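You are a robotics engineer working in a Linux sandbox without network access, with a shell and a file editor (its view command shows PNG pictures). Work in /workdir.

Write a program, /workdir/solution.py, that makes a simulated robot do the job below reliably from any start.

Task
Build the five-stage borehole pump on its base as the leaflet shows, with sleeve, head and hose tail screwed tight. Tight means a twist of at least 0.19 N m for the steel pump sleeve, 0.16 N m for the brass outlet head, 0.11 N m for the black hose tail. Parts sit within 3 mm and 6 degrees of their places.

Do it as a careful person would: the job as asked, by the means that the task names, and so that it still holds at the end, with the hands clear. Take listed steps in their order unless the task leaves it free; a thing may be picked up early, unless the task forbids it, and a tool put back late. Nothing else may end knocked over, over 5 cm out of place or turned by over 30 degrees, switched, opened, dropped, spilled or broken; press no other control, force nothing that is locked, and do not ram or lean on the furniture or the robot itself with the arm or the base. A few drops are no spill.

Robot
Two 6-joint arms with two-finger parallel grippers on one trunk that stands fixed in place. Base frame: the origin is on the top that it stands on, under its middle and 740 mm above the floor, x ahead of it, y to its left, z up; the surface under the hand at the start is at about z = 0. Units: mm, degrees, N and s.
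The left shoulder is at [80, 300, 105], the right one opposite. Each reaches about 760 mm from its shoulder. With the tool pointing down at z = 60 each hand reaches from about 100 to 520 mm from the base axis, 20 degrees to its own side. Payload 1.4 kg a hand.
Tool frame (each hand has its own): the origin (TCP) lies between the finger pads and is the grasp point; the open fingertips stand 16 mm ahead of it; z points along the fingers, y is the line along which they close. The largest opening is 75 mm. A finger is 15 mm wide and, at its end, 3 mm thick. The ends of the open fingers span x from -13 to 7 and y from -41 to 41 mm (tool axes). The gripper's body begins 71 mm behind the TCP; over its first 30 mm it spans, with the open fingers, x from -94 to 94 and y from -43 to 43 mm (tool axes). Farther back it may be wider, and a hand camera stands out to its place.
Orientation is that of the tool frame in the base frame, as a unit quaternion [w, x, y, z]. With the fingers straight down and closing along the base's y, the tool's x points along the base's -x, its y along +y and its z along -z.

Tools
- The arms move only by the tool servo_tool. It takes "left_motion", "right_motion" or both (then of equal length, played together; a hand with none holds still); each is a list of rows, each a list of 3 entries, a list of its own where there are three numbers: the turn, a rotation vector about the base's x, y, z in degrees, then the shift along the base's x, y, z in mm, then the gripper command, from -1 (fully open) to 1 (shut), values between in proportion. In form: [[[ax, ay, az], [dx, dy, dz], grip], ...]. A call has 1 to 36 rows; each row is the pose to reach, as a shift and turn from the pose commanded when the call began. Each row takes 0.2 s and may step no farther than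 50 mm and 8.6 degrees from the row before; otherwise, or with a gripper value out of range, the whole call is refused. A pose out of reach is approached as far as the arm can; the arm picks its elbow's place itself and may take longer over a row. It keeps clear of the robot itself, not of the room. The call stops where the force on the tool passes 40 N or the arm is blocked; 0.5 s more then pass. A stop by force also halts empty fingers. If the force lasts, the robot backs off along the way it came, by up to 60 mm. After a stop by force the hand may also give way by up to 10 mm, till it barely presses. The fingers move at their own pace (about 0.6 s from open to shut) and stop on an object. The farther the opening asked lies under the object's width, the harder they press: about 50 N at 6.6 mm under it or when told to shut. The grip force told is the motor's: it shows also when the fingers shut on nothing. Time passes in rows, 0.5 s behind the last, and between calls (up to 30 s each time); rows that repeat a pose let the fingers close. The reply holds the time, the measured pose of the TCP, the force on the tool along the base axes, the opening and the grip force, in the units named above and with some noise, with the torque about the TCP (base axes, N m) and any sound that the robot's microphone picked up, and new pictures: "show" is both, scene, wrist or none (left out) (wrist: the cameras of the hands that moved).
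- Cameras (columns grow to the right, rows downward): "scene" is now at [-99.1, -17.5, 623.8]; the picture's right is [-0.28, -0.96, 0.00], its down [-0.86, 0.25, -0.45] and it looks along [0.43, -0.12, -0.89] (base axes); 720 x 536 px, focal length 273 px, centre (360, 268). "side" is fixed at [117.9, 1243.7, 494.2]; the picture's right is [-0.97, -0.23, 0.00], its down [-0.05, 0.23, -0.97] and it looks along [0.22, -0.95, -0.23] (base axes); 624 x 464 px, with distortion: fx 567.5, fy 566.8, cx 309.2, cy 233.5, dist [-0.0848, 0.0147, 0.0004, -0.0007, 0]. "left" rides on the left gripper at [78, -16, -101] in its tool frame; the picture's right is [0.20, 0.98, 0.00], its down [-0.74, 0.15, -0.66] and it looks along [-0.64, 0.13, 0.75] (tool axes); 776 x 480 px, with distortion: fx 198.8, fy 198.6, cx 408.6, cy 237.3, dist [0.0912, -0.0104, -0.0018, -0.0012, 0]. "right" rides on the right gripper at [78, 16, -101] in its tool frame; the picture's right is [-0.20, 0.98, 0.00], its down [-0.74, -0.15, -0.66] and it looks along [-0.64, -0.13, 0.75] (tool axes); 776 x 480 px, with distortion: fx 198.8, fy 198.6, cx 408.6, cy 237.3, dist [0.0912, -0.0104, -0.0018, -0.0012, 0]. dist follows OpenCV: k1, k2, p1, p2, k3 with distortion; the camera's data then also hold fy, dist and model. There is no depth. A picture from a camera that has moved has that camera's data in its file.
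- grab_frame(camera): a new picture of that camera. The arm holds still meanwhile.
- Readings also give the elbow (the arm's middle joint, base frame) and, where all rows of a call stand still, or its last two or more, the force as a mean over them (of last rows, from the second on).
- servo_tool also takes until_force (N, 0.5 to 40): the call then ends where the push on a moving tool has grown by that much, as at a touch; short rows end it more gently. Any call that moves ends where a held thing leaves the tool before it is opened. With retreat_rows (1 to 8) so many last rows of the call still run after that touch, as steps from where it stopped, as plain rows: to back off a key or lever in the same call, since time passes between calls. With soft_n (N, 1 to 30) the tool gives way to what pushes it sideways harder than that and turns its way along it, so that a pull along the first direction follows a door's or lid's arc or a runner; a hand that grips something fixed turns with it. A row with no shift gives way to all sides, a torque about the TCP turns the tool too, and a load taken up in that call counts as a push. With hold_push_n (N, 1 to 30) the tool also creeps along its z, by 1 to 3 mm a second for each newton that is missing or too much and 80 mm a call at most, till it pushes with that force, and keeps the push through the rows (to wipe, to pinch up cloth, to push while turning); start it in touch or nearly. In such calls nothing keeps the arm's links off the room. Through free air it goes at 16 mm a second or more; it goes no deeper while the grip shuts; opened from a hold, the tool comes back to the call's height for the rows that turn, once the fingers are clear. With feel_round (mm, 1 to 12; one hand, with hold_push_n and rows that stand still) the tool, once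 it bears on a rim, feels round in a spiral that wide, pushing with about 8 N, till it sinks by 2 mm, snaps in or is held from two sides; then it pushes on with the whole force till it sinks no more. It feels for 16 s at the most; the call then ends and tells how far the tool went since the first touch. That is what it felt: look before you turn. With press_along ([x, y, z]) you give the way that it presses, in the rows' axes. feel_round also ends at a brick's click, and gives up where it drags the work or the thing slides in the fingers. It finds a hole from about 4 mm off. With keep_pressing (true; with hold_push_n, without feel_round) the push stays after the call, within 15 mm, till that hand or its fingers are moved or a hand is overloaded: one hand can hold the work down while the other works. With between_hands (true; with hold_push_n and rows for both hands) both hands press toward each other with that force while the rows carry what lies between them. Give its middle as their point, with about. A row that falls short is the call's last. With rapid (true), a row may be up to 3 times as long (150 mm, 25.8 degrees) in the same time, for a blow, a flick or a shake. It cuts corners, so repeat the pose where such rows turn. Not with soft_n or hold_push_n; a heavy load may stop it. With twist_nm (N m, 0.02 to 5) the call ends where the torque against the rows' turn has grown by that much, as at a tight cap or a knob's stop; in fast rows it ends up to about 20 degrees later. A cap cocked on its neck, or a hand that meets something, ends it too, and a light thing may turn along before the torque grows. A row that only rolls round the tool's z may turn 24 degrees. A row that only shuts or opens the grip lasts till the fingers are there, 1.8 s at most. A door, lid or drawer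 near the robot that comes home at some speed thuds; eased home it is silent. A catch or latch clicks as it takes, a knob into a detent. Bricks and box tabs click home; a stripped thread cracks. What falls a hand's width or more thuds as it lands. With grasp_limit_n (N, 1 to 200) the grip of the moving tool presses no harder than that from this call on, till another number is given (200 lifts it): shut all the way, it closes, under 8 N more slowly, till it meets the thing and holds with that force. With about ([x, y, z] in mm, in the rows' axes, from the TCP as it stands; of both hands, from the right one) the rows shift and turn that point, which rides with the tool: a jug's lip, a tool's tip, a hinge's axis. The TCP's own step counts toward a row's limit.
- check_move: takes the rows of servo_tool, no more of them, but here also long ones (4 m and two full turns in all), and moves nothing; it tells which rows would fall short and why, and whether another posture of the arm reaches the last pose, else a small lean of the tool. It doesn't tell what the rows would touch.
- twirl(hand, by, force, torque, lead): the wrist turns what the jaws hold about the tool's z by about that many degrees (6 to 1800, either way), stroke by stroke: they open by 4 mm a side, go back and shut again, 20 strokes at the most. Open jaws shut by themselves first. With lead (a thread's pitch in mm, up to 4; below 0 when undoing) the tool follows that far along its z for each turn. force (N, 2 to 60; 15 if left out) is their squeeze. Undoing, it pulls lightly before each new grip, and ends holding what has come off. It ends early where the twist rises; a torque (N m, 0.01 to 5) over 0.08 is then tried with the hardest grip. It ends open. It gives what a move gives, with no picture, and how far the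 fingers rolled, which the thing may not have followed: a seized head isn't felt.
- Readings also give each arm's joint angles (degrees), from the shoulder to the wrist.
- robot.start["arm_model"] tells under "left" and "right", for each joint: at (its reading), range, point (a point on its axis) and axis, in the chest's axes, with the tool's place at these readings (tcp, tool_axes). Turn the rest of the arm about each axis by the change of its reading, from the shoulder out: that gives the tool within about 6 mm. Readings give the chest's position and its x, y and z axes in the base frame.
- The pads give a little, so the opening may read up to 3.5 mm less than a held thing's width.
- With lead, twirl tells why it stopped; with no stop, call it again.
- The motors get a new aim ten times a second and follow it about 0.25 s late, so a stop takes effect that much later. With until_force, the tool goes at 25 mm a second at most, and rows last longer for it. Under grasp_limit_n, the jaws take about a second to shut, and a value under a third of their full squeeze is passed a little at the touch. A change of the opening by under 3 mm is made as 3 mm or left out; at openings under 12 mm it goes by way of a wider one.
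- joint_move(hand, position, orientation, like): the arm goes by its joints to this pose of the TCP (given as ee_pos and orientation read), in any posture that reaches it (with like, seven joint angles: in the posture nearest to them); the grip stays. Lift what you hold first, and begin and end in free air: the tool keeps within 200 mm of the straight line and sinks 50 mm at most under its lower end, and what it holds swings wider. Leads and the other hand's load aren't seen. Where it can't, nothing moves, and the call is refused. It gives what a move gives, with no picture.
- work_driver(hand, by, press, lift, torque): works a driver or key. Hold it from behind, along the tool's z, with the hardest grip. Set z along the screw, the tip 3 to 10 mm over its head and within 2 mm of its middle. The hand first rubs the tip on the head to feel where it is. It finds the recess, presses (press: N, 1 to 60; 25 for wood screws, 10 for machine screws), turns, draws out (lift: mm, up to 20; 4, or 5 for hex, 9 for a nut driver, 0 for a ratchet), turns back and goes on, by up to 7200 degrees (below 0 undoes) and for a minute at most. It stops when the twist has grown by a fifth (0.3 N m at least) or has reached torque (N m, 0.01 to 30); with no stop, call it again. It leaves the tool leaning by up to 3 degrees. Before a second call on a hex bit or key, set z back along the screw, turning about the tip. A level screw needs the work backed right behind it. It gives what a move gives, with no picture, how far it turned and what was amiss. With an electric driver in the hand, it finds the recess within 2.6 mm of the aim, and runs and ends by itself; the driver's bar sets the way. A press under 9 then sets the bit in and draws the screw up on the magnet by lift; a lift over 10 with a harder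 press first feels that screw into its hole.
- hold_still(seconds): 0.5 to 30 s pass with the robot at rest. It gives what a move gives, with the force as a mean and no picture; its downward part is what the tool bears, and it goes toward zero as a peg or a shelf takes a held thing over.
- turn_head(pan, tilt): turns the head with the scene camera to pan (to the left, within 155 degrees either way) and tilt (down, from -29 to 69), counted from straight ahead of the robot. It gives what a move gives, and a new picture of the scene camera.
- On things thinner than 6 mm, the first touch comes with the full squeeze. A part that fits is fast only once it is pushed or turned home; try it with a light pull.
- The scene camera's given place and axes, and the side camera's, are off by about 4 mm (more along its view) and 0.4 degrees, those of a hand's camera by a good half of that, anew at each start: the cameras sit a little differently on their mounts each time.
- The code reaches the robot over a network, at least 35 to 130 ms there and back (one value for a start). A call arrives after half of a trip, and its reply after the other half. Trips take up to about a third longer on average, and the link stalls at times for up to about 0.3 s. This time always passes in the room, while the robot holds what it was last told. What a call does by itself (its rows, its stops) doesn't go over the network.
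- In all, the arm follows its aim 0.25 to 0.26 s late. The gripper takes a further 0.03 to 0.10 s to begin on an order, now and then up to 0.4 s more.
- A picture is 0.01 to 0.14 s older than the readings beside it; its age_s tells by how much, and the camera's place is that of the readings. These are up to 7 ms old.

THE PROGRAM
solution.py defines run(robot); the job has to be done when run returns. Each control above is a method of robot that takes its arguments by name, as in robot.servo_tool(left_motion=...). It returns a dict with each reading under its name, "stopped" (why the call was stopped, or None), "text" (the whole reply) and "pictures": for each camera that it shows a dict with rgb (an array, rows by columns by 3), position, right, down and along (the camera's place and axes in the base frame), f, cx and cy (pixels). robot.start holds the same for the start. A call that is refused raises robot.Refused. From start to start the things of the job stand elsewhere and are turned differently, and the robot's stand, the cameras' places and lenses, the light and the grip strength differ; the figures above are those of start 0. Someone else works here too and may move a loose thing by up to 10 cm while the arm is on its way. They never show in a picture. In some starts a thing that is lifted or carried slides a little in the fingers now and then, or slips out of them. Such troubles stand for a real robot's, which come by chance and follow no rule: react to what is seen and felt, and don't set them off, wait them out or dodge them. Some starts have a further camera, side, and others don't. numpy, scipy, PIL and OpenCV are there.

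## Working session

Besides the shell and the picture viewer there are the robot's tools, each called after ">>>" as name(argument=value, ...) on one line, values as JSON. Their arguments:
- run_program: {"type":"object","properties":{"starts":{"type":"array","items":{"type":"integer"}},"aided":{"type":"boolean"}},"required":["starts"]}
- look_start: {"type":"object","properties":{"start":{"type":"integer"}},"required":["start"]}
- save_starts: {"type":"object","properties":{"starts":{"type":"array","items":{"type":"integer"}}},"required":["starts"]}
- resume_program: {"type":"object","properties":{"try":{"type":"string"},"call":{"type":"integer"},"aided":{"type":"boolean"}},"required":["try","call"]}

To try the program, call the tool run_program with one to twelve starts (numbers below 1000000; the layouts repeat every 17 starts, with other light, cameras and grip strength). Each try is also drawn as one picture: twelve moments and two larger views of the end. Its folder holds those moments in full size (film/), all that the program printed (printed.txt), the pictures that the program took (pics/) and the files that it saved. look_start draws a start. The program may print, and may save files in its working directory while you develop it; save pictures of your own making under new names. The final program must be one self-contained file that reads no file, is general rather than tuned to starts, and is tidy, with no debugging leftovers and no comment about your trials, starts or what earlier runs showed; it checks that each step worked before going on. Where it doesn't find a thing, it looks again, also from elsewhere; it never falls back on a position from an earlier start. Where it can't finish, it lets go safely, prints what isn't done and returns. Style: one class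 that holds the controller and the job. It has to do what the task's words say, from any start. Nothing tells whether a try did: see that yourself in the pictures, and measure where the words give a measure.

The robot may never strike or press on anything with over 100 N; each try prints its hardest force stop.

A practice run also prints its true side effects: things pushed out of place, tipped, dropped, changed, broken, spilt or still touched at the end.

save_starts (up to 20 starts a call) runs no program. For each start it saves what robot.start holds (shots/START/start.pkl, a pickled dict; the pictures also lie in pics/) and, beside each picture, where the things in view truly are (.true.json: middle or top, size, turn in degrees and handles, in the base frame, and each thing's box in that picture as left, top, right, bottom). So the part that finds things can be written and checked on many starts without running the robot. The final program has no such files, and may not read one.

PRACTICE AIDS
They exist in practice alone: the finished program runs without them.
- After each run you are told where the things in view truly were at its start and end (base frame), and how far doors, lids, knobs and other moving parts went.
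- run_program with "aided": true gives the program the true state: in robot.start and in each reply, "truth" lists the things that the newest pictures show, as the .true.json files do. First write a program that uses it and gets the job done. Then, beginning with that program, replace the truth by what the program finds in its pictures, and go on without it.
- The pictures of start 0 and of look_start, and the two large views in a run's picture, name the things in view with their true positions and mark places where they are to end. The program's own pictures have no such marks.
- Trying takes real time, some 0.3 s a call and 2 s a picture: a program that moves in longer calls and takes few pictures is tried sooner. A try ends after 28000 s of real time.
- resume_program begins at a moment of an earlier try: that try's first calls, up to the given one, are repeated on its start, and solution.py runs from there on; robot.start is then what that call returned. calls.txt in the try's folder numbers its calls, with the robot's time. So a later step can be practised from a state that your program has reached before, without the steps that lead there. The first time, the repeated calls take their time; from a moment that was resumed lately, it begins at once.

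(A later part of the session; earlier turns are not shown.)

```bash
cd /workdir; sed -n 1,400p dev/src/d_job.py
```

```text
# ---------------------------------------------------------------- the job

# How each part is held: the pads' height on it, its width there, and the tool's pitches, best first.
GRIPS = {
    "strainer": (26, 60, (44, 38, 50)),
    "impeller": (18, 16.5, (40, 34, 48)),
    "diffuser": (14, 54, (42, 36, 48)),
    "spider": (11, 54, (40, 34, 48)),
    "sleeve": (62, 60, (60, 70, 80, 90, 100, 110)),
    "head": (37, 33, (44, 38, 52)),
    "valve": (23, 12, (40, 34, 48)),
    "tail": (33, 23, (44, 36, 52)),
}
STAGE = 19.0
HEXAGON_TOP = 162.5
STEPS = ([("strainer", 31.0)]
         + [(kind, SHAFT_FOOT + STAGE * k) for k in range(5) for kind in ("impeller", "diffuser")]
         + [("spider", SHAFT_FOOT + 5 * STAGE), ("sleeve", 60.5), ("head", 179.5), ("valve", 206.5), ("tail", 206.5)])
# How each threaded part is turned: the pads' height, its width there, the squeeze (N), and the twist (N m) asked for.
THREADS = {"sleeve": (108, 60, 30, 0.19), "head": (37, 33, 60, 0.16), "tail": (13, 41, 35, 0.11)}
THREAD_RUN = 5.0
THREAD_TURNS = 3.0
SWING = {"impeller": 32, "head": 30, "tail": 30}  # least turn each way that fitting a part needs
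DETOURS = np.array([(0, 0, 0, 0, 0, 0), (0, -7, 0, 0, 0, 0), (0, -15, 0, 0, 0, 0), (0, -25, 20, 0, 0, 0),
                    (0, -28, 0, 0, 0, 0), (0, -45, 25, 0, 0, 0)], float)


def hold(kind, pitch, pads=None):
    """The tool's frame in the frame of the part that it holds."""
    return pose(UP * (pads or GRIPS[kind][0]) - leaning(pitch) @ PAD, leaning(pitch))


def squared(frame):
    """A held part's frame in the tool's, with its axis put midway between the pads and parallel to them."""
    axis = unit(frame[:3, 2] * [1, 0, 1])
    return pose(frame[:3, 3] * [1, 0, 1], np.c_[np.cross([0, 1, 0], axis), [0, 1, 0], axis])


def jaws(opening):
    return float(np.clip(1 - 2 * opening / FULL_OPENING, -1, 1))


def approach_opening(kind):
    return min(GRIPS[kind][1] + 20, FULL_OPENING)


def footprint(part):
    """Upright posts that enclose a loose part."""
    kind = part.kind
    if part.lie in ("up", "down"):
        return [(*part.frame[:2, 3], radius(kind) + 2, height(kind))]
    spots = apply(part.frame, UP * np.linspace(0, height(kind), 2 + int(height(kind) / 30))[:, None])
    return [(*spot[:2], radius(kind) + 2, 2 * radius(kind)) for spot in spots]


class PumpBuilder:
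    def __init__(self, robot):
        self.robot = robot
        self.arms = [make_arm(name, robot.start) for name in ("left", "right")]
        self.reply = robot.start
        self.base = None
        self.built = list(BARE_BASE)
        self.parts = []
        self.misses = []
        self.furniture = []

    # ------------------------------------------------------------ moving

    def call(self, tool, **arguments):
        self.reply = getattr(self.robot, tool)(**arguments)
        for arm in self.arms:
            read_arm(arm, self.reply)
        for arm in self.arms:
            if arm.held and arm.opening < arm.held.width - 4.5:
                arm.held, arm.aim = None, command_for(arm, arm.joints, 0)
                raise RuntimeError("it slipped out of the fingers")
        return self.reply

    def play(self, commands, **options):
        """Sends each arm its list of joint commands as tool rows. False if the robot stopped early."""
        count = max(len(rows) for _, rows in commands)
        tracks = [np.array([arm.aim] + rows + rows[-1:] * (count - len(rows))) for arm, rows in commands]
        parts = np.ones(count, int)
        for (arm, _), track in zip(commands, tracks):
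            tools = [chain(arm, joints)[0] for joints in track]
            steps = np.array([offset(last, first) for first, last in zip(tools, tools[1:])])
            need = np.maximum(norm(steps[:, :3], axis=1) / 45, norm(steps[:, 3:], axis=1) / 7.8)
            parts = np.maximum(parts, np.ceil(need).astype(int))
        tracks = [[first + (last - first) * k / n for first, last, n in zip(track, track[1:], parts) for k in range(1, n + 1)]
                  for track in tracks]
        for first in range(0, parts.sum(), 36):
            motions = {}
            for (arm, _), track in zip(commands, tracks):
                start, rows = chain(arm, arm.aim)[0], track[first:first + 36]
                steps = [offset(chain(arm, joints)[0], start) for joints in rows]
                motions[arm.name + "_motion"] = [[step[3:].tolist(), step[:3].tolist(), arm.grip] for step in steps]
                arm.aim = rows[-1]
            if self.call("servo_tool", **motions, **options)["stopped"]:
                for arm, _ in commands:
                    arm.aim = command_for(arm, arm.joints, 0)
                return False
        return True

    def drive(self, paths, pace=32.0, push=None):
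        """Moves arms through joint waypoints, leading each joint by its friction. pace: mm a row.

        push is the force (N) with which to bear down on something; None in free air.
        """
        commands, senses = [], []
        for arm, path in paths:
            rows, last, reached, sense = [], arm.joints, arm.joints, np.zeros(6)
            for goal in path:
                moves = abs(goal - reached) > 0.15
                sense = np.where(moves, np.sign(goal - reached), sense)
                reached = np.where(moves, goal, reached)
                step = offset(chain(arm, goal)[0], chain(arm, last)[0])
                count = int(max(norm(step[:3]), 5 * norm(step[3:]), 4 * abs(goal - last).max()) / pace) + 1
                shares = list(np.arange(1, count + 1) / count)
                if goal is path[-1] and pace > 12:
                    shares.insert(-1, 1 - 0.3 / count)
                rows += [command_for(arm, last + (goal - last) * share, sense, push or 0) for share in shares]
                last = goal
            commands.append((arm, rows + rows[-1:]))
            senses.append(sense)
        done = self.play(commands)
        for (arm, path), sense in zip(paths, senses) if done and push is None else ():
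            miss = path[-1] - arm.joints
            if abs(miss).max() > 4:
                arm.aim, done = command_for(arm, arm.joints, 0), False
            else:
                arm.aim = arm.aim - (0.7 * miss - 0.5 * np.clip(miss, -0.35, 0.35)) * (sense != 0)
        return done

    def straight(self, arm, targets):
        """Joint waypoints that take the tool along straight lines through the targets, or None."""
        path, last, joints = [], tool_at(arm), arm.joints
        for target in targets:
            step = offset(target, last)
            count = int(max(norm(step[:3]) / 25, norm(step[3:]) / 8)) + 1
            for k in range(1, count + 1):
                joints = joints_for(arm, nudged(last, step * k / count), joints, margin=1.5)
                if joints is None:
                    return None
                path.append(joints)
            last = target
        return path

    def glide(self, arm, *targets, pace=16.0, push=None):
        path = self.straight(arm, targets)
        return path is not None and self.drive([(arm, path)], pace, push)

    def set_jaws(self, arm, opening, **options):
        """Eases the joints where they stand and moves the fingers."""
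        arm.grip = jaws(opening)
        self.play([(arm, [command_for(arm, arm.joints, 0)] * (5 if options else 3))], **options)

    def posts(self, without=None):
        """Everything that stands on the bench, as upright posts."""
        posts = [(0, 0, 55, 700)] + self.furniture
        for x, y, _ in (arm.points[0] + arm.shift for arm in self.arms):
            posts += [(x, y, 62, 165), (x, y - 70, 47, 70), (x, y + 70, 47, 70)]
        if self.base is not None:
            spot = self.base[:2, 3]
            posts += [(x, y, 19, 12) for x, y, _ in apply(self.base, box(*[[-44, -15, 15, 44]] * 2, [0]))]
            posts += [(*spot, 41, 32), (*spot, 33, SHAFT_FOOT)]
            posts += [(*spot, radius(kind) + 1, z + height(kind)) for kind, z in self.built[1:]]
        return np.array(posts + [post for part in self.parts if part is not without for post in footprint(part)])

    def other(self, arm):
        return self.arms[arm is self.arms[0]]

    def obstacles(self, arm, without=None):
        other = self.other(arm)
        return self.posts(without), cKDTree(arm_points(other, other.joints, FULL_OPENING))

    def room(self, arm, joints, obstacles, opening=None):
        """The least gap round the arm at these joints."""
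        points = arm_points(arm, joints, arm.opening if opening is None else opening)
        posts, other = obstacles
        return min(clearance(points, posts), points[:, 2].min() + 15, other.query(points, distance_upper_bound=90)[0].min() - 25)

    def route(self, arm, goal):
        """The shortest of a few ways to the goal that keeps clear of everything."""
        obstacles, start = self.obstacles(arm), arm.joints
        enough = min(22, self.room(arm, start, obstacles) - 1, self.room(arm, goal, obstacles) - 1)
        ways = [[start, start + out, goal + back, goal] for out in DETOURS for back in DETOURS]
        ways = [np.clip(way, arm.limits[:, 0] + 1, arm.limits[:, 1] - 1) for way in ways]
        best = (-np.inf, None)
        for way in sorted(ways, key=lambda way: norm(np.diff(way, axis=0), axis=1).sum()):
            least = np.inf
            for first, last in zip(way, way[1:]):
                for joints in np.linspace(first, last, int(abs(last - first).max() / 3) + 2)[1:]:
                    least = min(least, self.room(arm, joints, obstacles))
                    if least <= best[0]:
                        break
            if least > best[0]:
                best = (least, [last for first, last in zip(way, way[1:]) if abs(last - first).max() > 0] or [goal])
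            if least >= enough:
                break
        return best[1]

    def travel(self, arm, goal):
        return self.drive([(arm, self.route(arm, goal))])

    def park(self, *arms):
        for arm in arms or self.arms:
            if abs(arm.joints - PARKED).max() > 4:
                self.travel(arm, PARKED)

    # ------------------------------------------------------------ looking

    def look(self, arm=None):
        """A new picture of a hand's camera or the scene's, with the robot masked out."""
        name = arm.name if arm else "scene"
        picture = self.robot.grab_frame(camera=name)["pictures"][name]
        view = make_view(picture, tool_at(arm) @ arm.mount if arm else None)
        for other in self.arms:
            blocks = [apply(tool_at(other), filled(block)) for block in hand_blocks(other, other.opening)]
            for block in blocks[:-2] if other is arm else blocks + link_blocks(other):
                paint(view.hidden, view, block, 2)
        return view

    def find_fingers(self, arm):
        """Corrects the camera's mount by where it sees the fingers."""
        view = self.look(arm)
        view.frame, view.hidden = arm.mount, 0 * view.hidden
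        sides = [strokes(FINGER_EDGE * [1, side, 1] + [0, side * arm.opening / 2, 0], 1.2) for side in (-1, 1)]
        found = find(view, SimpleNamespace(fixed=np.vstack(sides)), np.eye(4), [2.5, 2.5, 2.5, 0.05, 0.05, 0.05])
        if found.score > 0.5:
            arm.mount = inv(found.frame) @ arm.mount

    def facing(self, arm):
        return bearing(self.base[:3, 3] - arm.points[0])

    def peer(self, arm, spot, back, level, pitch, swing, enough=25):
        """Takes the hand to where its camera sees the spot, if it can stand there with enough room."""
        toward, obstacles = bearing(spot - arm.points[0]) + swing, self.obstacles(arm)
        for more in (0, 8, 16):
            joints = joints_for(arm, pose(spot - back * heading(toward) + UP * level, rot(UP * toward) @ leaning(pitch + more)))
            if joints is not None and self.room(arm, joints, obstacles) > enough:
                return self.travel(arm, joints)
        return False

    def learn_arm(self, arm):
        """Looks at the base from several poses, to find how far the arm's joints are off their readings."""
        looks = [(150, 170, 30, 0), (80, 130, 42, -35), (80, 130, 42, 35), (200, 75, 30, 0), (70, 110, 55, 0),
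                 (75, 195, 32, 0), (170, 200, 30, 25), (170, 200, 30, -25), (110, 200, 35, 0)]
        for look in looks:
            if len(arm.sights) >= 6 or not self.peer(arm, self.base[:3, 3], *look, enough=20 if arm.sights else 45):
                continue
            view = self.look(arm)
            for part in self.parts:
                paint_part(view.hidden, view, part.kind, part.frame)
            anchor = self.base @ pose(UP * 50)
            model = shape([(kind, z - 50) for kind, z in BARE_BASE])
            if len(arm.sights) < 2:
                tilts = box([-5, 0, 5], [-5, 0, 5], [-5, 0, 5])
                found = find(view, model, anchor, [18, 18, 18, 5, 5, 5], tilts, 12)
            else:
                found = find(view, model, anchor, [6, 6, 6, 2, 2, 2], tries=8)
            if found.score > 0.42:
                spread = inv(found.weight) + np.diag([1, 1, 1, 0.3, 0.3, 0.3]) ** 2
                arm.sights.append((arm.joints, inv(view.frame) @ found.frame, anchor, np.linalg.cholesky(inv(spread)).T))
                calibrate(arm)
        self.park(arm)

    def survey(self, arm=None):
        """Brings the map of loose parts up to date from a new picture; what that doesn't show stays as it was."""
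        view = self.look(arm)
        for kind, z in self.built:
            paint_part(view.hidden, view, kind, self.base @ pose(UP * z), 1)
        paint(view.hidden, view, apply(self.base, box([-57, 57], [-57, 57], [0, 8])))
        paint(view.hidden, view, box([-60, 50], [-50, 50], [0, 50]))
        ground = on_level(view, np.mgrid[:view.rgb.shape[0]:4, :view.rgb.shape[1]:4].transpose(1, 2, 0)[..., ::-1], 10)
        near = np.min([norm(ground[..., :2] - other.points[0][:2], axis=2) for other in self.arms], 0) < 720
        near &= (ground[..., 0] > 20) & (abs(ground[..., 1]) < 680)
        near &= norm(ground - view.frame[:3, 3], axis=2) < 2 * view.frame[2, 3]
        region = cv2.resize(near.astype(np.uint8), None, fx=4, fy=4)[:view.rgb.shape[0], :view.rgb.shape[1]]
        if arm is None:
            big, self.furniture = find_furniture(view)
            region *= 1 - big
        clutter = np.where(view.hidden, 0.3, ~bare_wood(view)).astype(np.float32)
        needed = [kind for kind, _ in STEPS[len(self.built) - 2:]]
        found = []
        for kind in sorted(set(needed)):
            lies = ["up", *range(0, 180, 10)] if kind == "sleeve" else ["up"]
            found += spot_parts(view, kind, lies, region, clutter)
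        view.hidden |= 1 - region
        found += [part for part in self.parts if visible(view, project(view, rims(part.kind, part.frame))).mean() < 0.85]
        self.parts = []
        for part in sorted(found, key=lambda part: -part.score - (part.kind == "sleeve")):
            spot = middle(part.kind, part.frame) * [1, 1, 0]
            apart = all(clearance(spot[None], np.array(footprint(other))) > 0.5 * radius(part.kind) for other in self.parts)
            mistaken = sum(kind == part.kind and norm(place - spot) < 20 for kind, place in self.misses) > 1
            if apart and not mistaken and part.score > 0.9 and len(self.loose(part.kind)) < needed.count(part.kind):
                self.parts.append(part)

    def loose(self, kind):
        return [part for part in self.parts if part.kind == kind]

    def search(self, kind):
        """Looks for a part from the head and then, till one shows, from the hands."""
        self.park()
        self.survey()
        behind = self.base[:3, 3] + 150 * unit(self.base[:3, 3] + [100, 0, 0])
        spots = [place for name, place in self.misses[-1:] if name == kind] + [behind]
        for spot in spots + list(box([450, 250], [0, 250, -250, 480, -480], [0])):
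            for arm in sorted(self.arms, key=lambda arm: norm(arm.points[0] - spot))[:1 + (spot is behind)]:
                if not self.loose(kind) and any(self.peer(arm, spot, 140, 200, 12, swing) for swing in (0, 30, -30, 55, -55)):
                    self.survey(arm)
                    self.park(arm)

    # ------------------------------------------------------------ picking

    def over_base(self, arm, level, swing=0.0):
        """The frame of a part on the pump's axis, turned to suit this arm."""
        return pose(self.base[:3, 3] + UP * level) @ spun(self.facing(arm) + swing)

    def top(self):
        return max(z + height(kind) for kind, z in self.built)

    def can_fit(self, arm, kind, pitch, seat):
        swing = SWING.get(kind, 0)
        low = seat + 45 * (kind == "sleeve")
        poses = [(self.top() + 22, 0), (low, 0), (low, -swing), (low, swing)]
        if kind == "impeller":
            poses += [(self.top(), -swing), (self.top(), swing)]
        return all(joints_for(arm, self.over_base(arm, *where) @ hold(kind, pitch)) is not None for where in poses)

    def grasps(self, part, choices):
        """Ways to take the part, each with its cost. choices: (arm, pitch, cost)."""
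        posts, opening = self.posts(without=part), approach_opening(part.kind)
        rise = max(40, rims(part.kind, part.frame)[..., 2].max() - apply(part.frame, UP * GRIPS[part.kind][0])[2] + 32)
        ways = []
        for arm, pitch, cost in choices:
            hand, obstacles = hand_points(arm, opening), self.obstacles(arm, part)
            for flip in (np.eye(4), pose(UP * height("sleeve"), rot([180, 0, 0])))[:1 + (part.kind == "sleeve")]:
                for spin in range(0, 360, 10):
                    grip = flip @ spun(spin) @ hold(part.kind, pitch)
                    tool = part.frame @ grip
                    points = apply(tool, hand)
                    if points[:, 2].min() < 1 or points[hand[:, 2] < -30, 2].min() < 7 or clearance(points, posts) < 2:
                        continue
                    low = joints_for(arm, tool)
                    high = None if low is None else joints_for(arm, pose(UP * rise) @ tool, low)
                    if high is None:
                        continue
                    room = min(self.room(arm, joints, obstacles, opening) for joints in (low, high))
                    lopsided = 0 if part.lie == "up" else 60 * abs(tool[2, 1])
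                    strain = max(abs(low[3]) - 70, 0) + abs(low[4] - 90) / 6 + abs(low[5]) / 10 + max(50 - high[2], 0) / 3
                    strain += norm(tool[:2, 3] - arm.points[0][:2]) / 40
                    if room > 2:
                        ways.append(SimpleNamespace(arm=arm, part=part, pitch=pitch, grip=grip, high=high, rise=rise,
                                                    cost=cost + strain + lopsided + 3 * max(16 - room, 0)))
        return ways

    def locate(self, arm, part, slack):
        """Where the hand's camera sees the part, or None."""
        view = self.look(arm)
        upright = part.lie in ("up", "down")
        model = shape([(part.kind, -height(part.kind) / 2)])
        centre = pose(UP * height(part.kind) / 2)
        turns = UP * np.array([0] if upright or slack < 5 else [-8, -4, 0, 4, 8])[:, None]
        found = find(view, model, part.frame @ centre, [slack, slack, 2, 0.5, 0.5, 0.01 if upright else slack / 2], turns)
        return found.frame @ inv(centre) if found.score > 0.4 else None

    def settle(self, arm, grasp):
        """Brings the open hand the last few millimetres to where it is to grip."""
        for _ in range(4):
            self.glide(arm, grasp, pace=4, push=0)
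            miss = offset(tool_at(arm), grasp)
            if norm(miss[:2]) < 2.5 and abs(miss[2]) < 1.5:
                break

    def pick(self, way):
        """Takes the part and lifts it. False, with the hand empty and above the bench, if that fails."""
        arm, part = way.arm, way.part
        arm.grip = jaws(FULL_OPENING)
        self.travel(arm, way.high)
        for slack in (10, 4, 4):
            seen = self.locate(arm, part, slack)
            if seen is None:
                self.misses.append((part.kind, middle(part.kind, part.frame) * [1, 1, 0]))
                return False
            part.frame = seen
            above = pose(UP * way.rise) @ seen @ way.grip
            if norm(offset(above, tool_at(arm))[:2]) < 5:
                break
            self.glide(arm, above)
        grasp = part.frame @ way.grip
        arm.grip = jaws(approach_opening(part.kind))
        self.glide(arm, pose(UP * 18) @ grasp, pose(UP * 8) @ grasp)
        self.settle(arm, grasp)
        self.set_jaws(arm, 0)
        if abs(arm.opening - GRIPS[part.kind][1] + 1.5) > 4:
            self.set_jaws(arm, FULL_OPENING)
            self.glide(arm, above)
            return False
        self.parts = [other for other in self.parts if other is not part]
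        arm.held = SimpleNamespace(kind=part.kind, width=arm.opening,
```

```bash
cd /workdir; sed -n 400,780p dev/src/d_job.py
```

```text
        arm.held = SimpleNamespace(kind=part.kind, width=arm.opening,
                                   frame=squared(inv(tool_at(arm)) @ grasp @ inv(hold(part.kind, way.pitch))))
        self.glide(arm, pose(UP * 15) @ grasp, pace=6, push=0)
        self.glide(arm, above)
        return True

    # ------------------------------------------------------------ fitting

    def part_at(self, arm):
        return tool_at(arm) @ arm.held.frame

    def tool_for(self, arm, level, swing=0.0, aside=(0, 0)):
        """The tool's frame that puts the held part upright on the pump's axis."""
        return pose((*aside, 0)) @ self.over_base(arm, level, swing) @ inv(arm.held.frame)

    def check_hold(self, arm, view, slack):
        """Corrects the part's place in the hand by the hand's own picture. True if it is seen there."""
        kind, frame = arm.held.kind, view.frame
        centre = pose(UP * GRIPS[kind][0])
        view.frame = arm.mount
        found = find(view, shape([(kind, -centre[2, 3])]), arm.held.frame @ centre,
                     [slack, 0.3, slack, 0.2, slack, 0.2], [(0, turn * slack, 0) for turn in (0, -2, 2)], 8)
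        view.frame = frame
        if found.score > 0.33:
            arm.held.frame = squared(found.frame @ inv(centre))
        return found.score > 0.33

    def watch_pose(self, watcher, arm, level):
        """Joints at which the other hand's camera sees the seat from the side, or None."""
        poses = [joints_for(arm, self.tool_for(arm, level + rise, swing)) for rise, swing in ((20, 0), (0, -34), (0, 34), (-60, 0))]
        worker = np.vstack([arm_points(arm, joints, FULL_OPENING) for joints in [arm.joints] + poses if joints is not None])
        obstacles = self.posts(), cKDTree(worker)
        side = np.sign(self.facing(watcher) - self.facing(arm))
        for far in (170, 210, 260, 330):
            for apart in (90, 75, 105, 60):
                for askew, pitch in ((32, 44), (-32, 44), (32, 56), (0, 44)):
                    sight = self.facing(arm) + side * apart
                    axes = rot(UP * (sight - side * askew)) @ leaning(pitch)
                    camera = self.base[:3, 3] + UP * (level + 0.2 * far) - far * heading(sight)
                    joints = joints_for(watcher, pose(camera - axes @ watcher.mount[:3, 3], axes))
                    if joints is not None and self.room(watcher, joints, obstacles) > 28:
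                        return joints
        return None

    def mark(self, level):
        """A model of what shows of the pump below this height, with its origin there."""
        shown = [(kind, z - level) for kind, z in self.built if z + height(kind) > level - 110 and kind != "valve"]
        if any(kind == "sleeve" for kind, _ in shown):
            shown = [(kind, z) for kind, z in shown if kind in ("sleeve", "head", "tail")]
        return shape(shown)

    def sight(self, arm, eyes, level):
        """Measures the held part against the pump at this height, and corrects the arm by that. True if all eyes saw it."""
        kind, gate = arm.held.kind, self.base @ pose(UP * level)
        weight, pull, seen = np.diag(1 / np.array([3, 3, 3, 1.5, 1.5, 0.01]) ** 2), np.zeros(6), 0
        for eye in eyes:
            view = self.look(eye)
            if eye is arm:
                self.check_hold(arm, view, 1.5)
                part = SimpleNamespace(frame=self.part_at(arm), score=1, weight=np.diag([25, 25, 4, 0.2, 0.2, 1]))
            else:
                part = find(view, lone(kind), self.part_at(arm), [2.5, 2.5, 2.5, 1.5, 1.5, 0.01], tries=8)
            paint_part(view.hidden, view, kind, part.frame, 2)
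            view.field = None
            mark = find(view, self.mark(level), gate, [2.5, 2.5, 2.5, 0.4, 0.4, 0.01], tries=8)
            if part.score > 0.3 and mark.score > 0.3:
                ray = np.r_[unit(gate[:3, 3] - view.frame[:3, 3]), 0, 0, 0]
                spread = inv(part.weight) + inv(mark.weight) + 25 * np.outer(ray, ray)
                spread += np.diag([0.15, 0.15, 0.3, 0.3, 0.3, 9]) ** 2
                weight += inv(spread)
                pull += inv(spread) @ offset(gate @ inv(mark.frame) @ part.frame, self.part_at(arm))
                seen += 1
        step = np.linalg.solve(weight, pull)
        arm.held.frame = squared(inv(tool_at(arm)) @ nudged(self.part_at(arm), np.r_[0, 0, 0, step[3:]]))
        arm.local = arm.local + step[:3]
        return seen == len(eyes)

    def level(self, arm):
        """The height of the held part's foot."""
        return self.part_at(arm)[2, 3]

    def swing(self, arm):
        """How far the held part is turned about the pump's axis from facing the arm."""
        return bearing(rot(-UP * self.facing(arm)) @ self.part_at(arm)[:3, 0])

    def bring(self, arm, rim):
        """Takes the held part to above the pump, and the other hand to where it sees the rim. Returns the hands that watch."""
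        watcher, top = self.other(arm), self.top()
        self.check_hold(arm, self.look(arm), 2.5)
        over = self.over_base(arm, top + 24)
        options = (joints_for(arm, over @ pose(axes=rot([0, -lean, 0])) @ inv(arm.held.frame)) for lean in (0, 5, 10, 15))
        self.travel(arm, next(joints for joints in options if joints is not None))
        post = self.watch_pose(watcher, arm, rim)
        if post is not None:
            self.travel(watcher, post)
        self.check_hold(arm, self.look(arm), 2.5)
        self.glide(arm, self.tool_for(arm, top + 12))
        eyes = [arm] if post is None else [arm, watcher]
        self.sight(arm, eyes if rim > top - 30 else [arm], top)
        return eyes

    def centre(self, arm, eyes, rim, aside=(0, 0)):
        """Holds the part just over a rim and lines it up by sight."""
        for _ in range(3):
            self.glide(arm, self.tool_for(arm, rim + 5, aside=aside), pace=5, push=0)
            self.sight(arm, eyes, rim)
            if norm((self.part_at(arm) - self.base)[:2, 3] - aside) < 1.3:
                break

    def enter(self, arm, eyes, rim, depth):
        """Pecks with the held part at a rim till its foot gets that far below it."""
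        for attempt in range(12):
            aside = (0.3 * max(attempt - 2, 0) * heading(137 * attempt) - heading(self.facing(arm)))[:2]
            self.centre(arm, eyes, rim, aside)
            self.glide(arm, self.tool_for(arm, rim - depth - 8, aside=aside), pace=3, push=0)
            if self.level(arm) < rim - depth:
                return True
        return False

    def key(self, arm):
        """Turns the impeller to and fro on the shaft's shoulder till it drops onto the hexagon."""
        for swing in (0, 11, 22, 33, 12, -6, -17, -28, -36, -14, 8, 28, 0):
            self.glide(arm, self.tool_for(arm, HEXAGON_TOP - 11, swing), pace=8, push=0)
            if self.level(arm) < HEXAGON_TOP - 5:
                return True
        return False

    def lowest(self, arm, seat):
        """How low the hand can take the part, with its palm clear of the shaft and its camera of the bench."""
        tool, obstacles = self.tool_for(arm, 0), self.obstacles(arm)
        level = max(seat, SHAFT_TOP - tool[2, 3] - min(62 / max(-tool[2, 2], 0.1), 86))
        if arm.held.kind != "sleeve":
            return level
        for level in np.arange(seat, seat + 60, 5):
            tool = self.tool_for(arm, level)
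            if joints_for(arm, tool) is not None and clearance(apply(tool, hand_blocks(arm, 60)[-2]), obstacles[0]) > 10:
                break
        return level

    def lower(self, arm, seat, press=5):
        """Guides the part down to its seat, or as far as the hand can. True if it got there."""
        goal, swing, stalls = self.lowest(arm, seat), self.swing(arm), 0
        press *= goal == seat
        while self.level(arm) > goal + 2.5 and stalls < 6:
            before, aside = self.level(arm), -(1 + stalls / 3) * heading(self.facing(arm) + 40 * (stalls % 3 - 1) * (stalls > 0))[:2]
            if stalls:
                swing -= 8 * np.sign(swing)
                self.glide(arm, self.tool_for(arm, before + 4, swing, aside), pace=5, push=0)
            self.glide(arm, self.tool_for(arm, max(goal - press, before - 28 + 16 * (stalls > 0)), swing, aside), pace=6, push=0)
            stalls = stalls + 1 if self.level(arm) > before - 3 else 0
        return stalls < 6

    def start_thread(self, arm, level):
        """Turns the held part back and then on, under a light push, so that its thread takes."""
        for first, last in ((self.swing(arm), 30), (30, -30)):
            self.arc(arm, inv(arm.held.frame), level - 3, first, last, pace=25, push=0)

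    def fit_part(self, arm, seat):
        """Puts the held part on the pump and lets go of it. Returns the hands that can see it there."""
        kind, top = arm.held.kind, self.top()
        rim = {"strainer": SHAFT_FOOT, "diffuser": seat + 8.3, "tail": seat + 11}.get(kind, top)
        rest = seat + THREAD_RUN * (kind in THREADS)
        eyes = self.bring(arm, rim)
        if rim < top and not self.lower(arm, rim + 12, 0):
            raise RuntimeError("it doesn't go over the shaft")
        if not self.enter(arm, eyes, rim, min(5, (rim - rest) / 2.5)):
            raise RuntimeError("it doesn't find its way in")
        if kind == "impeller" and not self.key(arm):
            raise RuntimeError("it doesn't take the hexagon")
        if not self.lower(arm, rest):
            raise RuntimeError("it doesn't slide home")
        if kind in ("head", "tail"):
            self.start_thread(arm, rest)
        self.let_go(arm)
        self.back_off(arm)
        return eyes

    def seated(self, eyes, kind, seat):
        """Where the cameras see the part against its seat, as a shift and a turn, or None if they don't."""
        place = self.base @ pose(UP * seat)
        level = seat + height(kind)
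        weight, pull = np.diag(1 / np.array([2, 2, 9, 5, 5, 0.01]) ** 2), np.zeros(6)
        for eye in eyes:
            view = self.look(eye)
            model = shape([(kind, 0)], [(name, z - seat) for name, z in self.built[-2:]])
            part = find(view, model, place, [3, 3, 4, 2, 2, 0.01], tries=8)
            paint_part(view.hidden, view, kind, part.frame, 1)
            view.field = None
            mark = find(view, self.mark(level), self.base @ pose(UP * level), [3, 3, 3, 0.5, 0.5, 0.01], tries=8)
            if part.score > 0.3 and mark.score > 0.3:
                ray = np.r_[unit(place[:3, 3] - view.frame[:3, 3]), 0, 0, 0]
                spread = inv(part.weight) + inv(mark.weight) + 25 * np.outer(ray, ray) + 0.1 * np.eye(6)
                weight += inv(spread)
                pull += inv(spread) @ offset(part.frame, mark.frame @ pose(-UP * height(kind)))
        return np.linalg.solve(weight, pull) if pull.any() else None

    def let_go(self, arm):
        kind = arm.held.kind
        arm.held = None
        self.set_jaws(arm, min(GRIPS[kind][1] + 24, FULL_OPENING))

    def back_off(self, arm):
        """Draws the open hand away from the pump."""
        tool = tool_at(arm)
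        back, across = -unit(tool[:3, 2] * [1, 1, 0]), tool[:3, 1]
        for rise, lean in ((14, 0), (10, 6), (6, 12), (6, 20)):
            first, last = np.r_[UP * 4 + back * 20, -across * lean / 4], np.r_[UP * rise + back * 70, -across * lean]
            if self.glide(arm, nudged(tool, first), nudged(tool, last)):
                break
        arm.local = np.zeros(3)

    # ------------------------------------------------------------ screwing

    def reach_round(self, arm, level, grip, swing, opening):
        """Brings the open hand round a part that sits on the pump."""
        gate, tool = self.base @ pose(UP * level), self.over_base(arm, level, swing) @ grip
        joints = joints_for(arm, pose(UP * 6 - 50 * heading(self.facing(arm) + swing)) @ tool, margin=2)
        arm.grip = jaws(FULL_OPENING)
        if joints is None or not self.travel(arm, joints):
            raise RuntimeError("the hand can't get to it")
        seen = find(self.look(arm), self.mark(level), gate, [3, 3, 3, 0.5, 0.5, 0.01], tries=8)
        if seen.score > 0.3:
            arm.local = arm.local + (gate - seen.frame)[:3, 3]
        arm.grip = jaws(opening)
        self.glide(arm, tool, pace=10)

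    def stroke_plan(self, kind, level):
        """The arm, hold and swing that turn the part farthest in one stroke."""
        for swing in (50, 42, 34, 26):
            for arm in sorted(self.arms, key=lambda arm: norm(arm.points[0] - self.base[:3, 3])):
                for pitch in (46, 52, 58):
                    grip = hold(kind, pitch, THREADS[kind][0])
                    ends = [self.over_base(arm, level + 6, turn) @ grip for turn in (-swing, 0, swing)]
                    if all(joints_for(arm, tool, margin=6) is not None for tool in ends):
                        return arm, grip, swing
        raise RuntimeError("no hand can turn it")

    def arc(self, arm, grip, level, first, last, **options):
        turns = np.linspace(first, last, int(abs(last - first) / 6) + 2)[1:]
        return self.glide(arm, *[self.over_base(arm, level, turn) @ grip for turn in turns], **options)

    def twist(self, arm):
        """The torque about the pump's axis with which the part resists being screwed on."""
        return arm.moment[2] + np.cross(tool_at(arm)[:3, 3] - self.base[:3, 3], arm.force)[2] / 1000

    def recentre(self, arm, grip):
        """Corrects the arm by its hold: with the fingers shut on the part, the pump's axis lies midway between them."""
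        tool = tool_at(arm)
        across = unit(tool[:3, 1] * [1, 1, 0])
        arm.local = arm.local - 0.7 * across * (across @ (tool @ inv(grip) - self.base)[:3, 3])

    def stroke(self, arm, grip, level, swing, goal, step):
        """Turns the gripped part on, in short steps once it resists. Returns how far, and the greatest twist."""
        at, most = swing, 0.0
        while at > -swing and most < goal:
            last, at = at, max(at - step, -swing)
            self.arc(arm, grip, level, last, at, pace=30, push=0)
            if self.twist(arm) > 0.14:
                self.play([(arm, [arm.aim] * 5)])
                most = max(most, self.twist(arm))
                step = 6 if most > 0.14 else step
            self.piece_note(arm, grip, at)
        return swing - at, most

    def screw(self, kind, seat):
        """Turns the part down stroke by stroke, till two holds in a row meet a twist well over that asked for."""
        _, width, squeeze, tight = THREADS[kind]
        goal, opening = 1.5 * tight + 0.06, min(width + 22, FULL_OPENING)
        self.park()
        arm, grip, swing = self.stroke_plan(kind, seat + THREAD_RUN)
        self.reach_round(arm, seat + THREAD_RUN, grip, swing, opening)
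        turns, firm, twist = 0.0, 0, 0.0
        while firm < 2 and turns < THREAD_TURNS + 2:
            level = seat + THREAD_RUN * max(1 - turns / THREAD_TURNS, 0)
            self.arc(arm, grip, level, bearing(rot(-UP * self.facing(arm)) @ (tool_at(arm) @ inv(grip))[:3, 0]), swing, pace=35)
            self.settle(arm, self.over_base(arm, level, swing) @ grip)
            self.set_jaws(arm, 0, grasp_limit_n=squeeze)
            self.piece_note(arm, grip, swing)
            self.recentre(arm, grip)
            turned, twist = self.stroke(arm, grip, level, swing, goal, 6 if twist > 0.14 else 20 if turns > 1.5 else 34)
            turns += turned / 360
            firm = firm + 1 if twist > goal else 0
            if twist < 0.14:
                self.recentre(arm, grip)
            self.set_jaws(arm, opening)
            self.stroke_note(arm, grip, level, squeeze, twist, turns)
        self.after_screw(arm, grip, level, swing, kind)
        self.set_jaws(arm, FULL_OPENING, grasp_limit_n=200)
        self.back_off(arm)
        return firm >= 2

    def prepare(self):
        self.drive([(arm, [PARKED]) for arm in self.arms])
        for arm in self.arms:
            self.find_fingers(arm)
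        self.call("turn_head", pan=0, tilt=54)
        self.base = find_base(self.look())
        self.survey()
        for arm in self.arms:
            self.learn_arm(arm)

    def fitters(self, kind, seat):
        """The arms and pitches with which this part can be fitted, each with a cost."""
        return [(arm, pitch, 6 * rank + norm(self.base[:2, 3] - arm.points[0][:2]) / 40) for arm in self.arms
                for rank, pitch in enumerate(GRIPS[kind][2]) if self.can_fit(arm, kind, pitch, seat)]

    def best_way(self, parts, choices):
        """The easiest grasp, with a liking for parts that the pump will be in the way of as it grows."""
        def cost(way):
            beyond = way.part.frame[:2, 3] - self.base[:2, 3]
            return way.cost - 40 * (beyond[0] > 20 and norm(beyond) < 210)

        return min((way for part in parts for way in self.grasps(part, choices)), key=cost, default=None)

    def movers(self, kind):
        """The arms and pitches with which this part can at least be moved on the bench."""
        pitches = GRIPS[kind][2] if kind == "sleeve" else (45, 35, 25, 15, 5)
        return [(arm, pitch, 35) for arm in self.arms for pitch in pitches]

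    def free_spot(self, arm, choices):
        """A clear place for the held part, from where one of the choices can take it up again."""
        kind, posts, obstacles = arm.held.kind, self.posts(), self.obstacles(arm)
        spots = box(range(180, 461, 20), range(-400, 401, 20), [0])
        gaps = np.array([clearance(spot[None], posts) - radius(kind) for spot in spots])
        reach = np.min([norm(spots - other.points[0], axis=1) for other, _, _ in choices], 0)
        order = np.argsort(abs(reach - 330) / 6 - np.minimum(gaps, 90))
        for spot in spots[order[gaps[order] > 25]]:
            toward = bearing(spot - arm.points[0])
            for lie, swing in [(lie, swing) for lie in ["up", 180][:1 + (kind == "sleeve")] for swing in (0, 30, -30)]:
                lie = lie if lie == "up" else toward + swing
                frame = resting(kind, spot, lie) @ spun(toward + swing if lie == "up" else 0)
                low, high = (joints_for(arm, pose(UP * rise) @ frame @ inv(arm.held.frame), margin=8) for rise in (0, 50))
                if low is not None and high is not None and self.room(arm, low, obstacles) > 12:
                    part = SimpleNamespace(kind=kind, frame=frame, lie=lie, score=2.0)
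                    if any(way.cost < 50 for way in self.grasps(part, choices)):
                        return part, high
        raise RuntimeError("there is no room to set it down")

    def set_down(self, arm, choices):
        """Stands the held part on a clear place of the bench."""
        part, high = self.free_spot(arm, choices)
        self.travel(arm, high)
        self.check_hold(arm, self.look(arm), 2.5)
        tool = part.frame @ inv(arm.held.frame)
        self.glide(arm, pose(UP * 12) @ tool)
        self.glide(arm, pose(UP * -5) @ tool, pace=4, push=0)
        self.let_go(arm)
        self.glide(arm, pose(UP * 50) @ tool)
        self.parts.append(part)

    def fetch(self, kind, seat):
        """Gets a part into a hand that can fit it, by way of a better place on the bench if need be."""
        fitters = self.fitters(kind, seat)
        for _ in range(8):
            self.search(kind)
            wanted = self.loose(kind)
            if not wanted:
                raise RuntimeError("it is nowhere to be seen")
            way = direct = self.best_way(wanted, fitters)
            if direct is None or direct.cost > 50:
                ways = [way for way in (direct, self.best_way(wanted, self.movers(kind))) if way]
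                way = min(ways, key=lambda way: way.cost, default=None)
            for part in sorted(self.parts, key=lambda part: norm(part.frame[:3, 3] - wanted[0].frame[:3, 3]))[1:3]:
                way = way or self.best_way([part], self.movers(part.kind))
            if way is None:
                raise RuntimeError("no hand can get at it")
            if not self.pick(way):
                self.parts = [part for part in self.parts if part is not way.part]
            elif way is direct:
                return way.arm
            else:
                self.set_down(way.arm, fitters if way.part.kind == kind else self.movers(way.part.kind))
        raise RuntimeError("it can't be picked up")


def run(robot):
    PumpBuilder(robot).build()
```

```bash
cd /workdir; cat dev/trail.py; echo ------; cat dev/x11.py; echo ------; cat dev/x12.py; echo -----; cat dev/show.py; echo ----; cat dev/lst.py; echo; cat dev/t28.py
```

```text
# ======================= practice only =======================
import pickle,time,sys,traceback,copy
np.set_printoptions(precision=2,suppress=True,linewidth=220)
KIND={'strainer ring':'strainer','orange stage impeller':'impeller','grey diffuser':'diffuser','white bearing spider':'spider','red check valve':'valve','steel pump sleeve':'sleeve','brass outlet head':'head','black hose tail':'tail'}
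LOG=dict(views=[],finds=[],calls=[],marks=[])
QUIET=[False]
_find=find
def find(view,model,prior,slack,turns=(np.zeros(3),),tries=4):
    r=_find(view,model,prior,slack,turns,tries)
    if hasattr(view,'no'):
        LOG['finds'].append(dict(view=view.no,frame=view.frame.copy(),hidden=cv2.imencode('.png',view.hidden)[1],model=model,prior=prior.copy(),slack=slack,turns=turns,tries=tries,res=r))
        if not QUIET[0]: print('   find',len(LOG['finds'])-1,'v',view.no,view.cam,'fingers' if model.fixed is not None else model.shown[-1][0],round(r.score,2),offset(r.frame,prior))
    return r
class Spy:
    def __init__(s,robot): s.r=robot;s.start=robot.start;s.n=0;s.truth=None;s.clock=0;s.Refused=robot.Refused
    def __getattr__(s,name):
        def f(**k):
            o=getattr(s.r,name)(**k);s.n+=1;s.last=o;s.clock=o.get('clock',s.clock)
            if o.get('truth') is not None and o.get('pictures'): s.truth=o['truth']
            LOG['calls'].append((name,k,{a:b for a,b in o.items() if a not in('pictures','text')}))
            if o.get('stopped'): print('   STOPPED',s.n,o['stopped'])
            if o.get('sound') or o.get('sounds'): print('   SND',s.n,o.get('sound') or o.get('sounds'))
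            for line in o.get('text','').splitlines():
                if 'sound' in line or 'heard' in line or 'microphone' in line: print('   SOUND',s.n,line)
            return o
        return f
class Dev(PumpBuilder):
    def look(s,arm=None):
        v=super().look(arm);v.no=len(LOG['views']);v.cam=arm.name if arm else 'scene'
        LOG['views'].append(dict(png=cv2.imencode('.png',v.rgb.astype(np.uint8))[1] if not getattr(s,'jpg',1) else cv2.imencode('.jpg',v.rgb.astype(np.uint8),[1,97,cv2.IMWRITE_JPEG_SAMPLING_FACTOR,cv2.IMWRITE_JPEG_SAMPLING_FACTOR_444])[1],cam=v.cam,call=s.robot.n,frame=v.frame.copy(),focal=v.focal,centre=v.centre,dist=v.dist,hidden=cv2.imencode('.png',v.hidden)[1],truth=s.robot.truth,built=list(s.built),base=s.base))
        return v
    def say(s,*a): print(f'[{s.robot.n} {s.robot.clock:.0f}s]',*a,flush=True)
    def state(s,arm,t=''):
        p=s.part_at(arm) if arm.held else tool_at(arm)
        R=rot(-UP*s.facing(arm))
        s.say(t,arm.name[0],(R@(p[:3,3]-s.base[:3,3])).round(1),'tilt',np.degrees(R@p[:3,2])[:2].round(1) if arm.held else '','F',(R@arm.force).round(1),R@arm.moment,'o',arm.opening)
    def true(s,new=False):
        if new: s.look()
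        T=[t for t in s.robot.truth or [] if norm(np.array(t['centre'][:2])-s.base[:2,3])<30]
        s.say('TRUE',[(KIND.get(t['name'],t['name'])[:4],t['centre'][:2],t['foot_top_z'],t['yaw'],t['tilt']) for t in sorted(T,key=lambda t:t['foot_top_z'][1])][-1:])
    def keep(s,tag,**more):
        pickle.dump(({k:v for k,v in s.__dict__.items() if k not in('robot','reply')},more),open(f'state_{tag}.pkl','wb'));s.say('kept',tag)
    def load(s,path):
        d,more=pickle.load(open(path,'rb'));s.__dict__.update(d);return more
def run(robot):
    sys.stdout=open('out.txt','w',buffering=1)
    if 'left' in (robot.start.get('pictures') or {}) and robot.start.get('clock',0)<1: d=Dev(Spy(robot))
    else: d=Dev.__new__(Dev);d.robot=Spy(robot);d.reply=robot.start
    t=time.time();c=time.process_time()
    try: experiment(d) if 'experiment' in globals() else d.build()
    except Exception: print(traceback.format_exc())
    finally:
        pickle.dump(LOG,open('log.pkl','wb'));print('real',round(time.time()-t),'cpu',round(time.process_time()-c))

def traced(name,after):
    f=getattr(PumpBuilder,name)
    def g(s,*a,**k):
        r=f(s,*a,**k);after(s,r,*a,**k);return r
    setattr(Dev,name,g)
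traced('glide',lambda s,r,arm,*a,**k: (not r and s.say('GLIDE FAILED'), k.get('push') is not None and getattr(s,'verbose',0) and s.state(arm,'  glide')))
traced('sight',lambda s,r,arm,*a: s.say('  sight',r,(rot(-UP*s.facing(arm))@arm.local).round(1),'held',arm.held.frame[:3,3].round(1),np.degrees(np.arcsin(arm.held.frame[0,2])).round(1)))
def _pick(s,way):
    s.say('== pick',way.part.kind,way.arm.name,way.pitch,round(way.cost),middle(way.part.kind,way.part.frame)[:2].round(),way.part.lie,round(way.part.score,2))
    r=PumpBuilder.pick(s,way)
    if not r: s.say('PICK FAILED',way.arm.opening)
    return r
Dev.pick=_pick
traced('set_down',lambda s,r,arm,*a: s.say('SET DOWN',s.parts[-1].frame[:2,3],s.parts[-1].lie))
traced('survey',lambda s,r,arm=None: arm and s.say('HAND SURVEY',arm.name,len(s.parts)))
def _note(s,arm,grip,level,squeeze,twist,turns):
    if getattr(s,'watch',0): s.look()
    T=[t for t in s.robot.truth or [] if norm(np.array(t['centre'][:2])-s.base[:2,3])<30] if getattr(s,'watch',0) else []
    T=[t for t in T if KIND.get(t['name'])==s.built[-1][0]]
    s.say(f'  stroke {turns:.2f} sq {squeeze:.0f} tw {twist:.2f}',((tool_at(arm)@inv(grip))[:3,3]-s.base[:3,3]).round(1),*[(t['centre'][:2],t['foot_top_z'],t['yaw'],t['tilt']) for t in T])
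Dev.stroke_note=_note
def _true(s,new=False,kind=None):
    if new: s.look()
    T=[t for t in s.robot.truth or [] if norm(np.array(t['centre'][:2])-s.base[:2,3])<30 and (kind is None or KIND.get(t['name'])==kind)]
    s.say('TRUE',[(KIND.get(t['name'],t['name'])[:4],t['centre'][:2],t['foot_top_z'],t['yaw'],t['tilt']) for t in sorted(T,key=lambda t:t['foot_top_z'][1])][-1:])
Dev.true=_true
def _st(s,arm,level):
    k=arm.held.kind;s.state(arm,'mouth');s.look(s.other(arm));s.true(0,k);PumpBuilder.start_thread(s,arm,level);s.state(arm,'started');s.look(s.other(arm));s.true(0,k)
Dev.start_thread=_st
traced('enter',lambda s,r,arm,eyes,rim,depth: s.state(arm,f'  enter {r} rim {rim:.1f}'))
traced('lower',lambda s,r,arm,seat,*a: s.state(arm,f'  lower {r} {seat:.1f}'))

def _piece(s,arm,grip,at):
    tw=s.twist(arm)
    if not getattr(s,'watch',0) or (tw<0.13 and s.watch<2): return
    s.look()
    T=[t for t in s.robot.truth or [] if norm(np.array(t['centre'][:2])-s.base[:2,3])<30 and KIND.get(t['name']) in THREADS]
    F=tool_at(arm)@inv(grip);R=rot(-UP*(s.facing(arm)+at))
    s.say(f'     at {at:.0f} real {bearing(rot(-UP*s.facing(arm))@F[:3,0]):.0f} tw {tw:.2f} o {arm.opening}',(R@(F[:3,3]-s.base[:3,3])).round(1),'F',(R@arm.force).round(1),*[(KIND[t['name']][:2],t['foot_top_z'][0],t['yaw'],t['tilt']) for t in T])
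Dev.piece_note=_piece
Dev.after_screw=lambda s,*a: None
------
def experiment(s):
    QUIET[0]=True;s.prepare();s.keep('prep');s.say([(len(a.sights),a.offsets.round(1)) for a in s.arms])
    for n,(kind,seat) in enumerate(STEPS):
        rest=seat+THREAD_RUN*(kind in THREADS)
        for _ in range(3):
            try:
                a=s.fetch(kind,seat)
                if n>11: s.keep(f'{n}held',arm=a.name)
                eyes=s.fit_part(a,seat);s.say('seated',s.seated(eyes,kind,rest));s.true(0,kind)
                break
            except RuntimeError as e:
                s.say('TROUBLE',e)
                if any(a.held for a in s.arms): s.true(1,kind);s.keep('stop',arm=a.name);return
        else: return
        s.built.append((kind,rest));s.keep(str(n))
        if kind in THREADS:
            s.watch=kind!='sleeve';r=s.screw(kind,seat);s.built[-1]=(kind,seat);s.say('screwed',r);s.keep(f'{n}s')
            if not r: return
    s.park();s.true(1)
------
def _strip(s,arm,grip,level,swing,kind):
    if kind!=s.strip: return
    s.say('STRIP TEST',kind);s.watch=2
    s.arc(arm,grip,level,0,swing,pace=35);s.settle(arm,s.over_base(arm,level,swing)@grip);s.set_jaws(arm,0,grasp_limit_n=200)
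    s.stroke(arm,grip,level,swing,2.0,8);s.set_jaws(arm,75);s.say(s.robot.last['text'][:300])
Dev.after_screw=_strip
def experiment(s):
    QUIET[0]=True;s.prepare();s.keep('prep')
    import os;no=int(os.getcwd().split('start')[-1]);s.strip={0:'tail',1:'tail',2:'head',3:'sleeve'}.get(no%17)
    if no%2: THREADS['head']=(21.5,60,30,.16)
    s.built+=STEPS[:0]
    import types
    for n,(kind,seat) in list(enumerate(STEPS))[12:]:
        rest=seat+THREAD_RUN*(kind in THREADS)
        for _ in range(3):
            try:
                a=s.fetch(kind,seat)
                s.keep(f'{n}held',arm=a.name)
                eyes=s.fit_part(a,seat);s.say('seated',s.seated(eyes,kind,rest));s.true(0,kind)
                break
            except RuntimeError as e:
                s.say('TROUBLE',e)
                if any(a.held for a in s.arms): s.true(1,kind);s.keep('stop',arm=a.name);return
        else: return
        s.built.append((kind,rest));s.keep(str(n))
        if kind in THREADS:
            s.watch=1;r=s.screw(kind,seat);s.built[-1]=(kind,seat);s.say('screwed',r);s.keep(f'{n}s')
            if not r: return
    s.park();s.true(1)
-----
"""show.py RUN COLS SIZE item...   item: fN (find N overlay), vN[:span[:z]] (view N round the pump), wN (whole view)"""
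import sys,pickle,glob,numpy as np,cv2
from sol import *
from mont import mont
np.set_printoptions(precision=2,suppress=True,linewidth=200)
def load(run): return pickle.load(open(glob.glob(f'/workdir/runs/{run}*/log.pkl')[0] if not glob.glob(f'/workdir/runs/{run}/log.pkl') else f'/workdir/runs/{run}/log.pkl','rb'))
def view_of(L,n,f=None):
    d=L['views'][n];e=f or d
    return SimpleNamespace(rgb=cv2.imdecode(d['png'],1).astype(np.float32),frame=e['frame'].copy(),hidden=cv2.imdecode(e['hidden'],0),tones=None,field=None,focal=d['focal'],centre=d['centre'],dist=d['dist'])
def zoom(view,centre,span,size,pts=(),text='',mask=False):
    C=view.frame[:3,3];a=unit(np.array(centre)-C);r=unit(np.cross(a,UP));d=np.cross(a,r);D=norm(centre-C)
    g=(np.arange(size)-size/2)*span/size;px=project(view,centre+g[None,:,None]*r+g[:,None,None]*d)
    im=np.clip(255*(np.clip(sample(view.rgb,px),0,255)/255)**.8,0,255).astype(np.uint8)[...,::-1].copy()
    if mask: im[cv2.Canny((sample(view.hidden.astype(np.float32),px)>.5).astype(np.uint8)*255,50,100)>0]=(255,200,0)
    for k,p in enumerate(pts):
        q=p-C;z=q@a
        for u,v in zip(q@r/z*D*size/span+size/2,q@d/z*D*size/span+size/2): cv2.circle(im,(int(u*16),int(v*16)),14,[(0,255,0),(255,0,255),(255,255,0)][k%3],-1,cv2.LINE_AA,4)
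    cv2.putText(im,text,(3,14),0,.5,(0,255,255),1)
    return im
def draw(L,it,size):
    p=it[1:].split(':');n=int(p[0])
    if it[0]=='f':
        f=L['finds'][n];v=view_of(L,f['view'],f);F=f['res'].frame;P=in_picture(v,edges(f['model'],v,F),F)[0]
        A=apply(F,edges(f['model'],v,F)[:,:3]);c=(A.min(0)+A.max(0))/2
        return zoom(v,c,float(p[1]) if len(p)>1 else max(np.ptp(A,axis=0).max()*1.35,60),size,[P],f"{it} v{f['view']} {f['res'].score:.2f}",True)
    v=view_of(L,n);d=L['views'][n]
    if it[0]=='w':
        im=v.rgb[...,::-1].astype(np.uint8);im=im if d['cam']=='scene' else im[::-1,::-1]
        return cv2.resize(im,None,fx=size/480,fy=size/480)
    top=max(z+height(k) for k,z in d['built'])
    return zoom(v,d['base'][:3,3]+UP*(float(p[2]) if len(p)>2 else top),float(p[1]) if len(p)>1 else 90,size,(),it+' '+d['cam'])
if __name__=='__main__':
    L=load(sys.argv[1]);mont([draw(L,it,int(sys.argv[3])) for it in sys.argv[4:]],int(sys.argv[2]),'/workdir/pics/a.png')
----
"""lst.py RUN FROMCALL TOCALL : calls, views and finds"""
import sys
from show import *
import __main__
L=load(sys.argv[1]);a,b=int(sys.argv[2]),int(sys.argv[3])
for n in range(a,min(b,len(L['calls']))+1):
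    name,k,o=L['calls'][n-1]
    if name=='servo_tool':
        for h in('left','right'):
            if h+'_motion' in k: print(n,h[0],len(k[h+'_motion']),'g',round(k[h+'_motion'][-1][2],2),o[h+'_ee_pos'],[round(x,1) for x in o[h+'_joint angles'] ],'F',o[h+'_force'],o[h+'_moment'],'o',o[h+'_opening'],o['stopped'] or '')
    elif name!='grab_frame': print(n,name,k)
    for i,v in enumerate(L['views']):
        if v['call']==n:
            print(n,'view',i,v['cam'],' | '.join(f"f{j} {'fing' if f['model'].fixed is not None else f['model'].shown[-1][0][:5]} {f['res'].score:.2f} {offset(f['res'].frame,f['prior'])[:5].round(1)}" for j,f in enumerate(L['finds']) if f['view']==i))

import pickle,json,sys,glob,time
from sol import *
from dbg import KIND
np.set_printoptions(precision=0,suppress=True,linewidth=200)
BY={4:-121,16:-121,6:-70,10:80,15:-221}
def layout(n,seed=0):
    st=pickle.load(open(f'../shots/{n}/start.pkl','rb'));s=PumpBuilder(SimpleNamespace(start=st))
    T={}
    for f in glob.glob(f'../shots/{n}/pics/*.true.json'):
        for t in json.load(open(f))['things']: T[tuple(t['centre'])]=t
    s.base=pose((372,BY.get(n,-20),0));rng=np.random.default_rng(seed+n)
    for t in T.values():
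        k=KIND.get(t['name'])
        if k:
            lie=t['yaw']%180 if k=='sleeve' and t['centre'][2]<40 else 'up'
            s.parts.append(SimpleNamespace(kind=k,lie=lie,frame=resting(k,t['centre'],lie),score=2))
    for a in s.arms: a.joints=PARKED.copy();a.offsets=rng.normal(size=6)*[.7,.7,.7,3,3,3]
    return s
if __name__=='__main__':
  if sys.argv[1]=='c':
    for n in(0,2,10):
        d,_=pickle.load(open(f'../runs/015_start{n}/state_prep.pkl','rb'));print([p.lie for p in d['parts'] if p.kind=='sleeve'],[p.lie for p in layout(n).parts if p.kind=='sleeve'])
    sys.exit()
  for n in map(int,sys.argv[1:]):
    s=layout(n);out=[];t=time.time()
    for kind,seat in STEPS:
        ch=s.fitters(kind,seat);w=s.best_way(s.loose(kind),ch)
        if w: out.append(f'{kind[:3]}:{w.arm.name[0]}{w.pitch}/{w.cost:.0f}')
        else:
            w=s.best_way(s.loose(kind),[(a,p,0) for a in s.arms for p in GRIPS[kind][2]])
            f=w and s.free_spot(w,ch)
            out.append(f"{kind[:3]}:RELAY {w.arm.name[0]}{w.pitch} {None if f is None else f[:2,3]}" if w else f'{kind[:3]}:NONE {[p.frame[:2,3] for p in s.loose(kind)]}')
        gone=w.part if w else (s.loose(kind) or [None])[0]
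        s.parts=[p for p in s.parts if p is not gone];s.built.append((kind,seat))
    print(n,round(time.time()-t),*out,flush=True)
```

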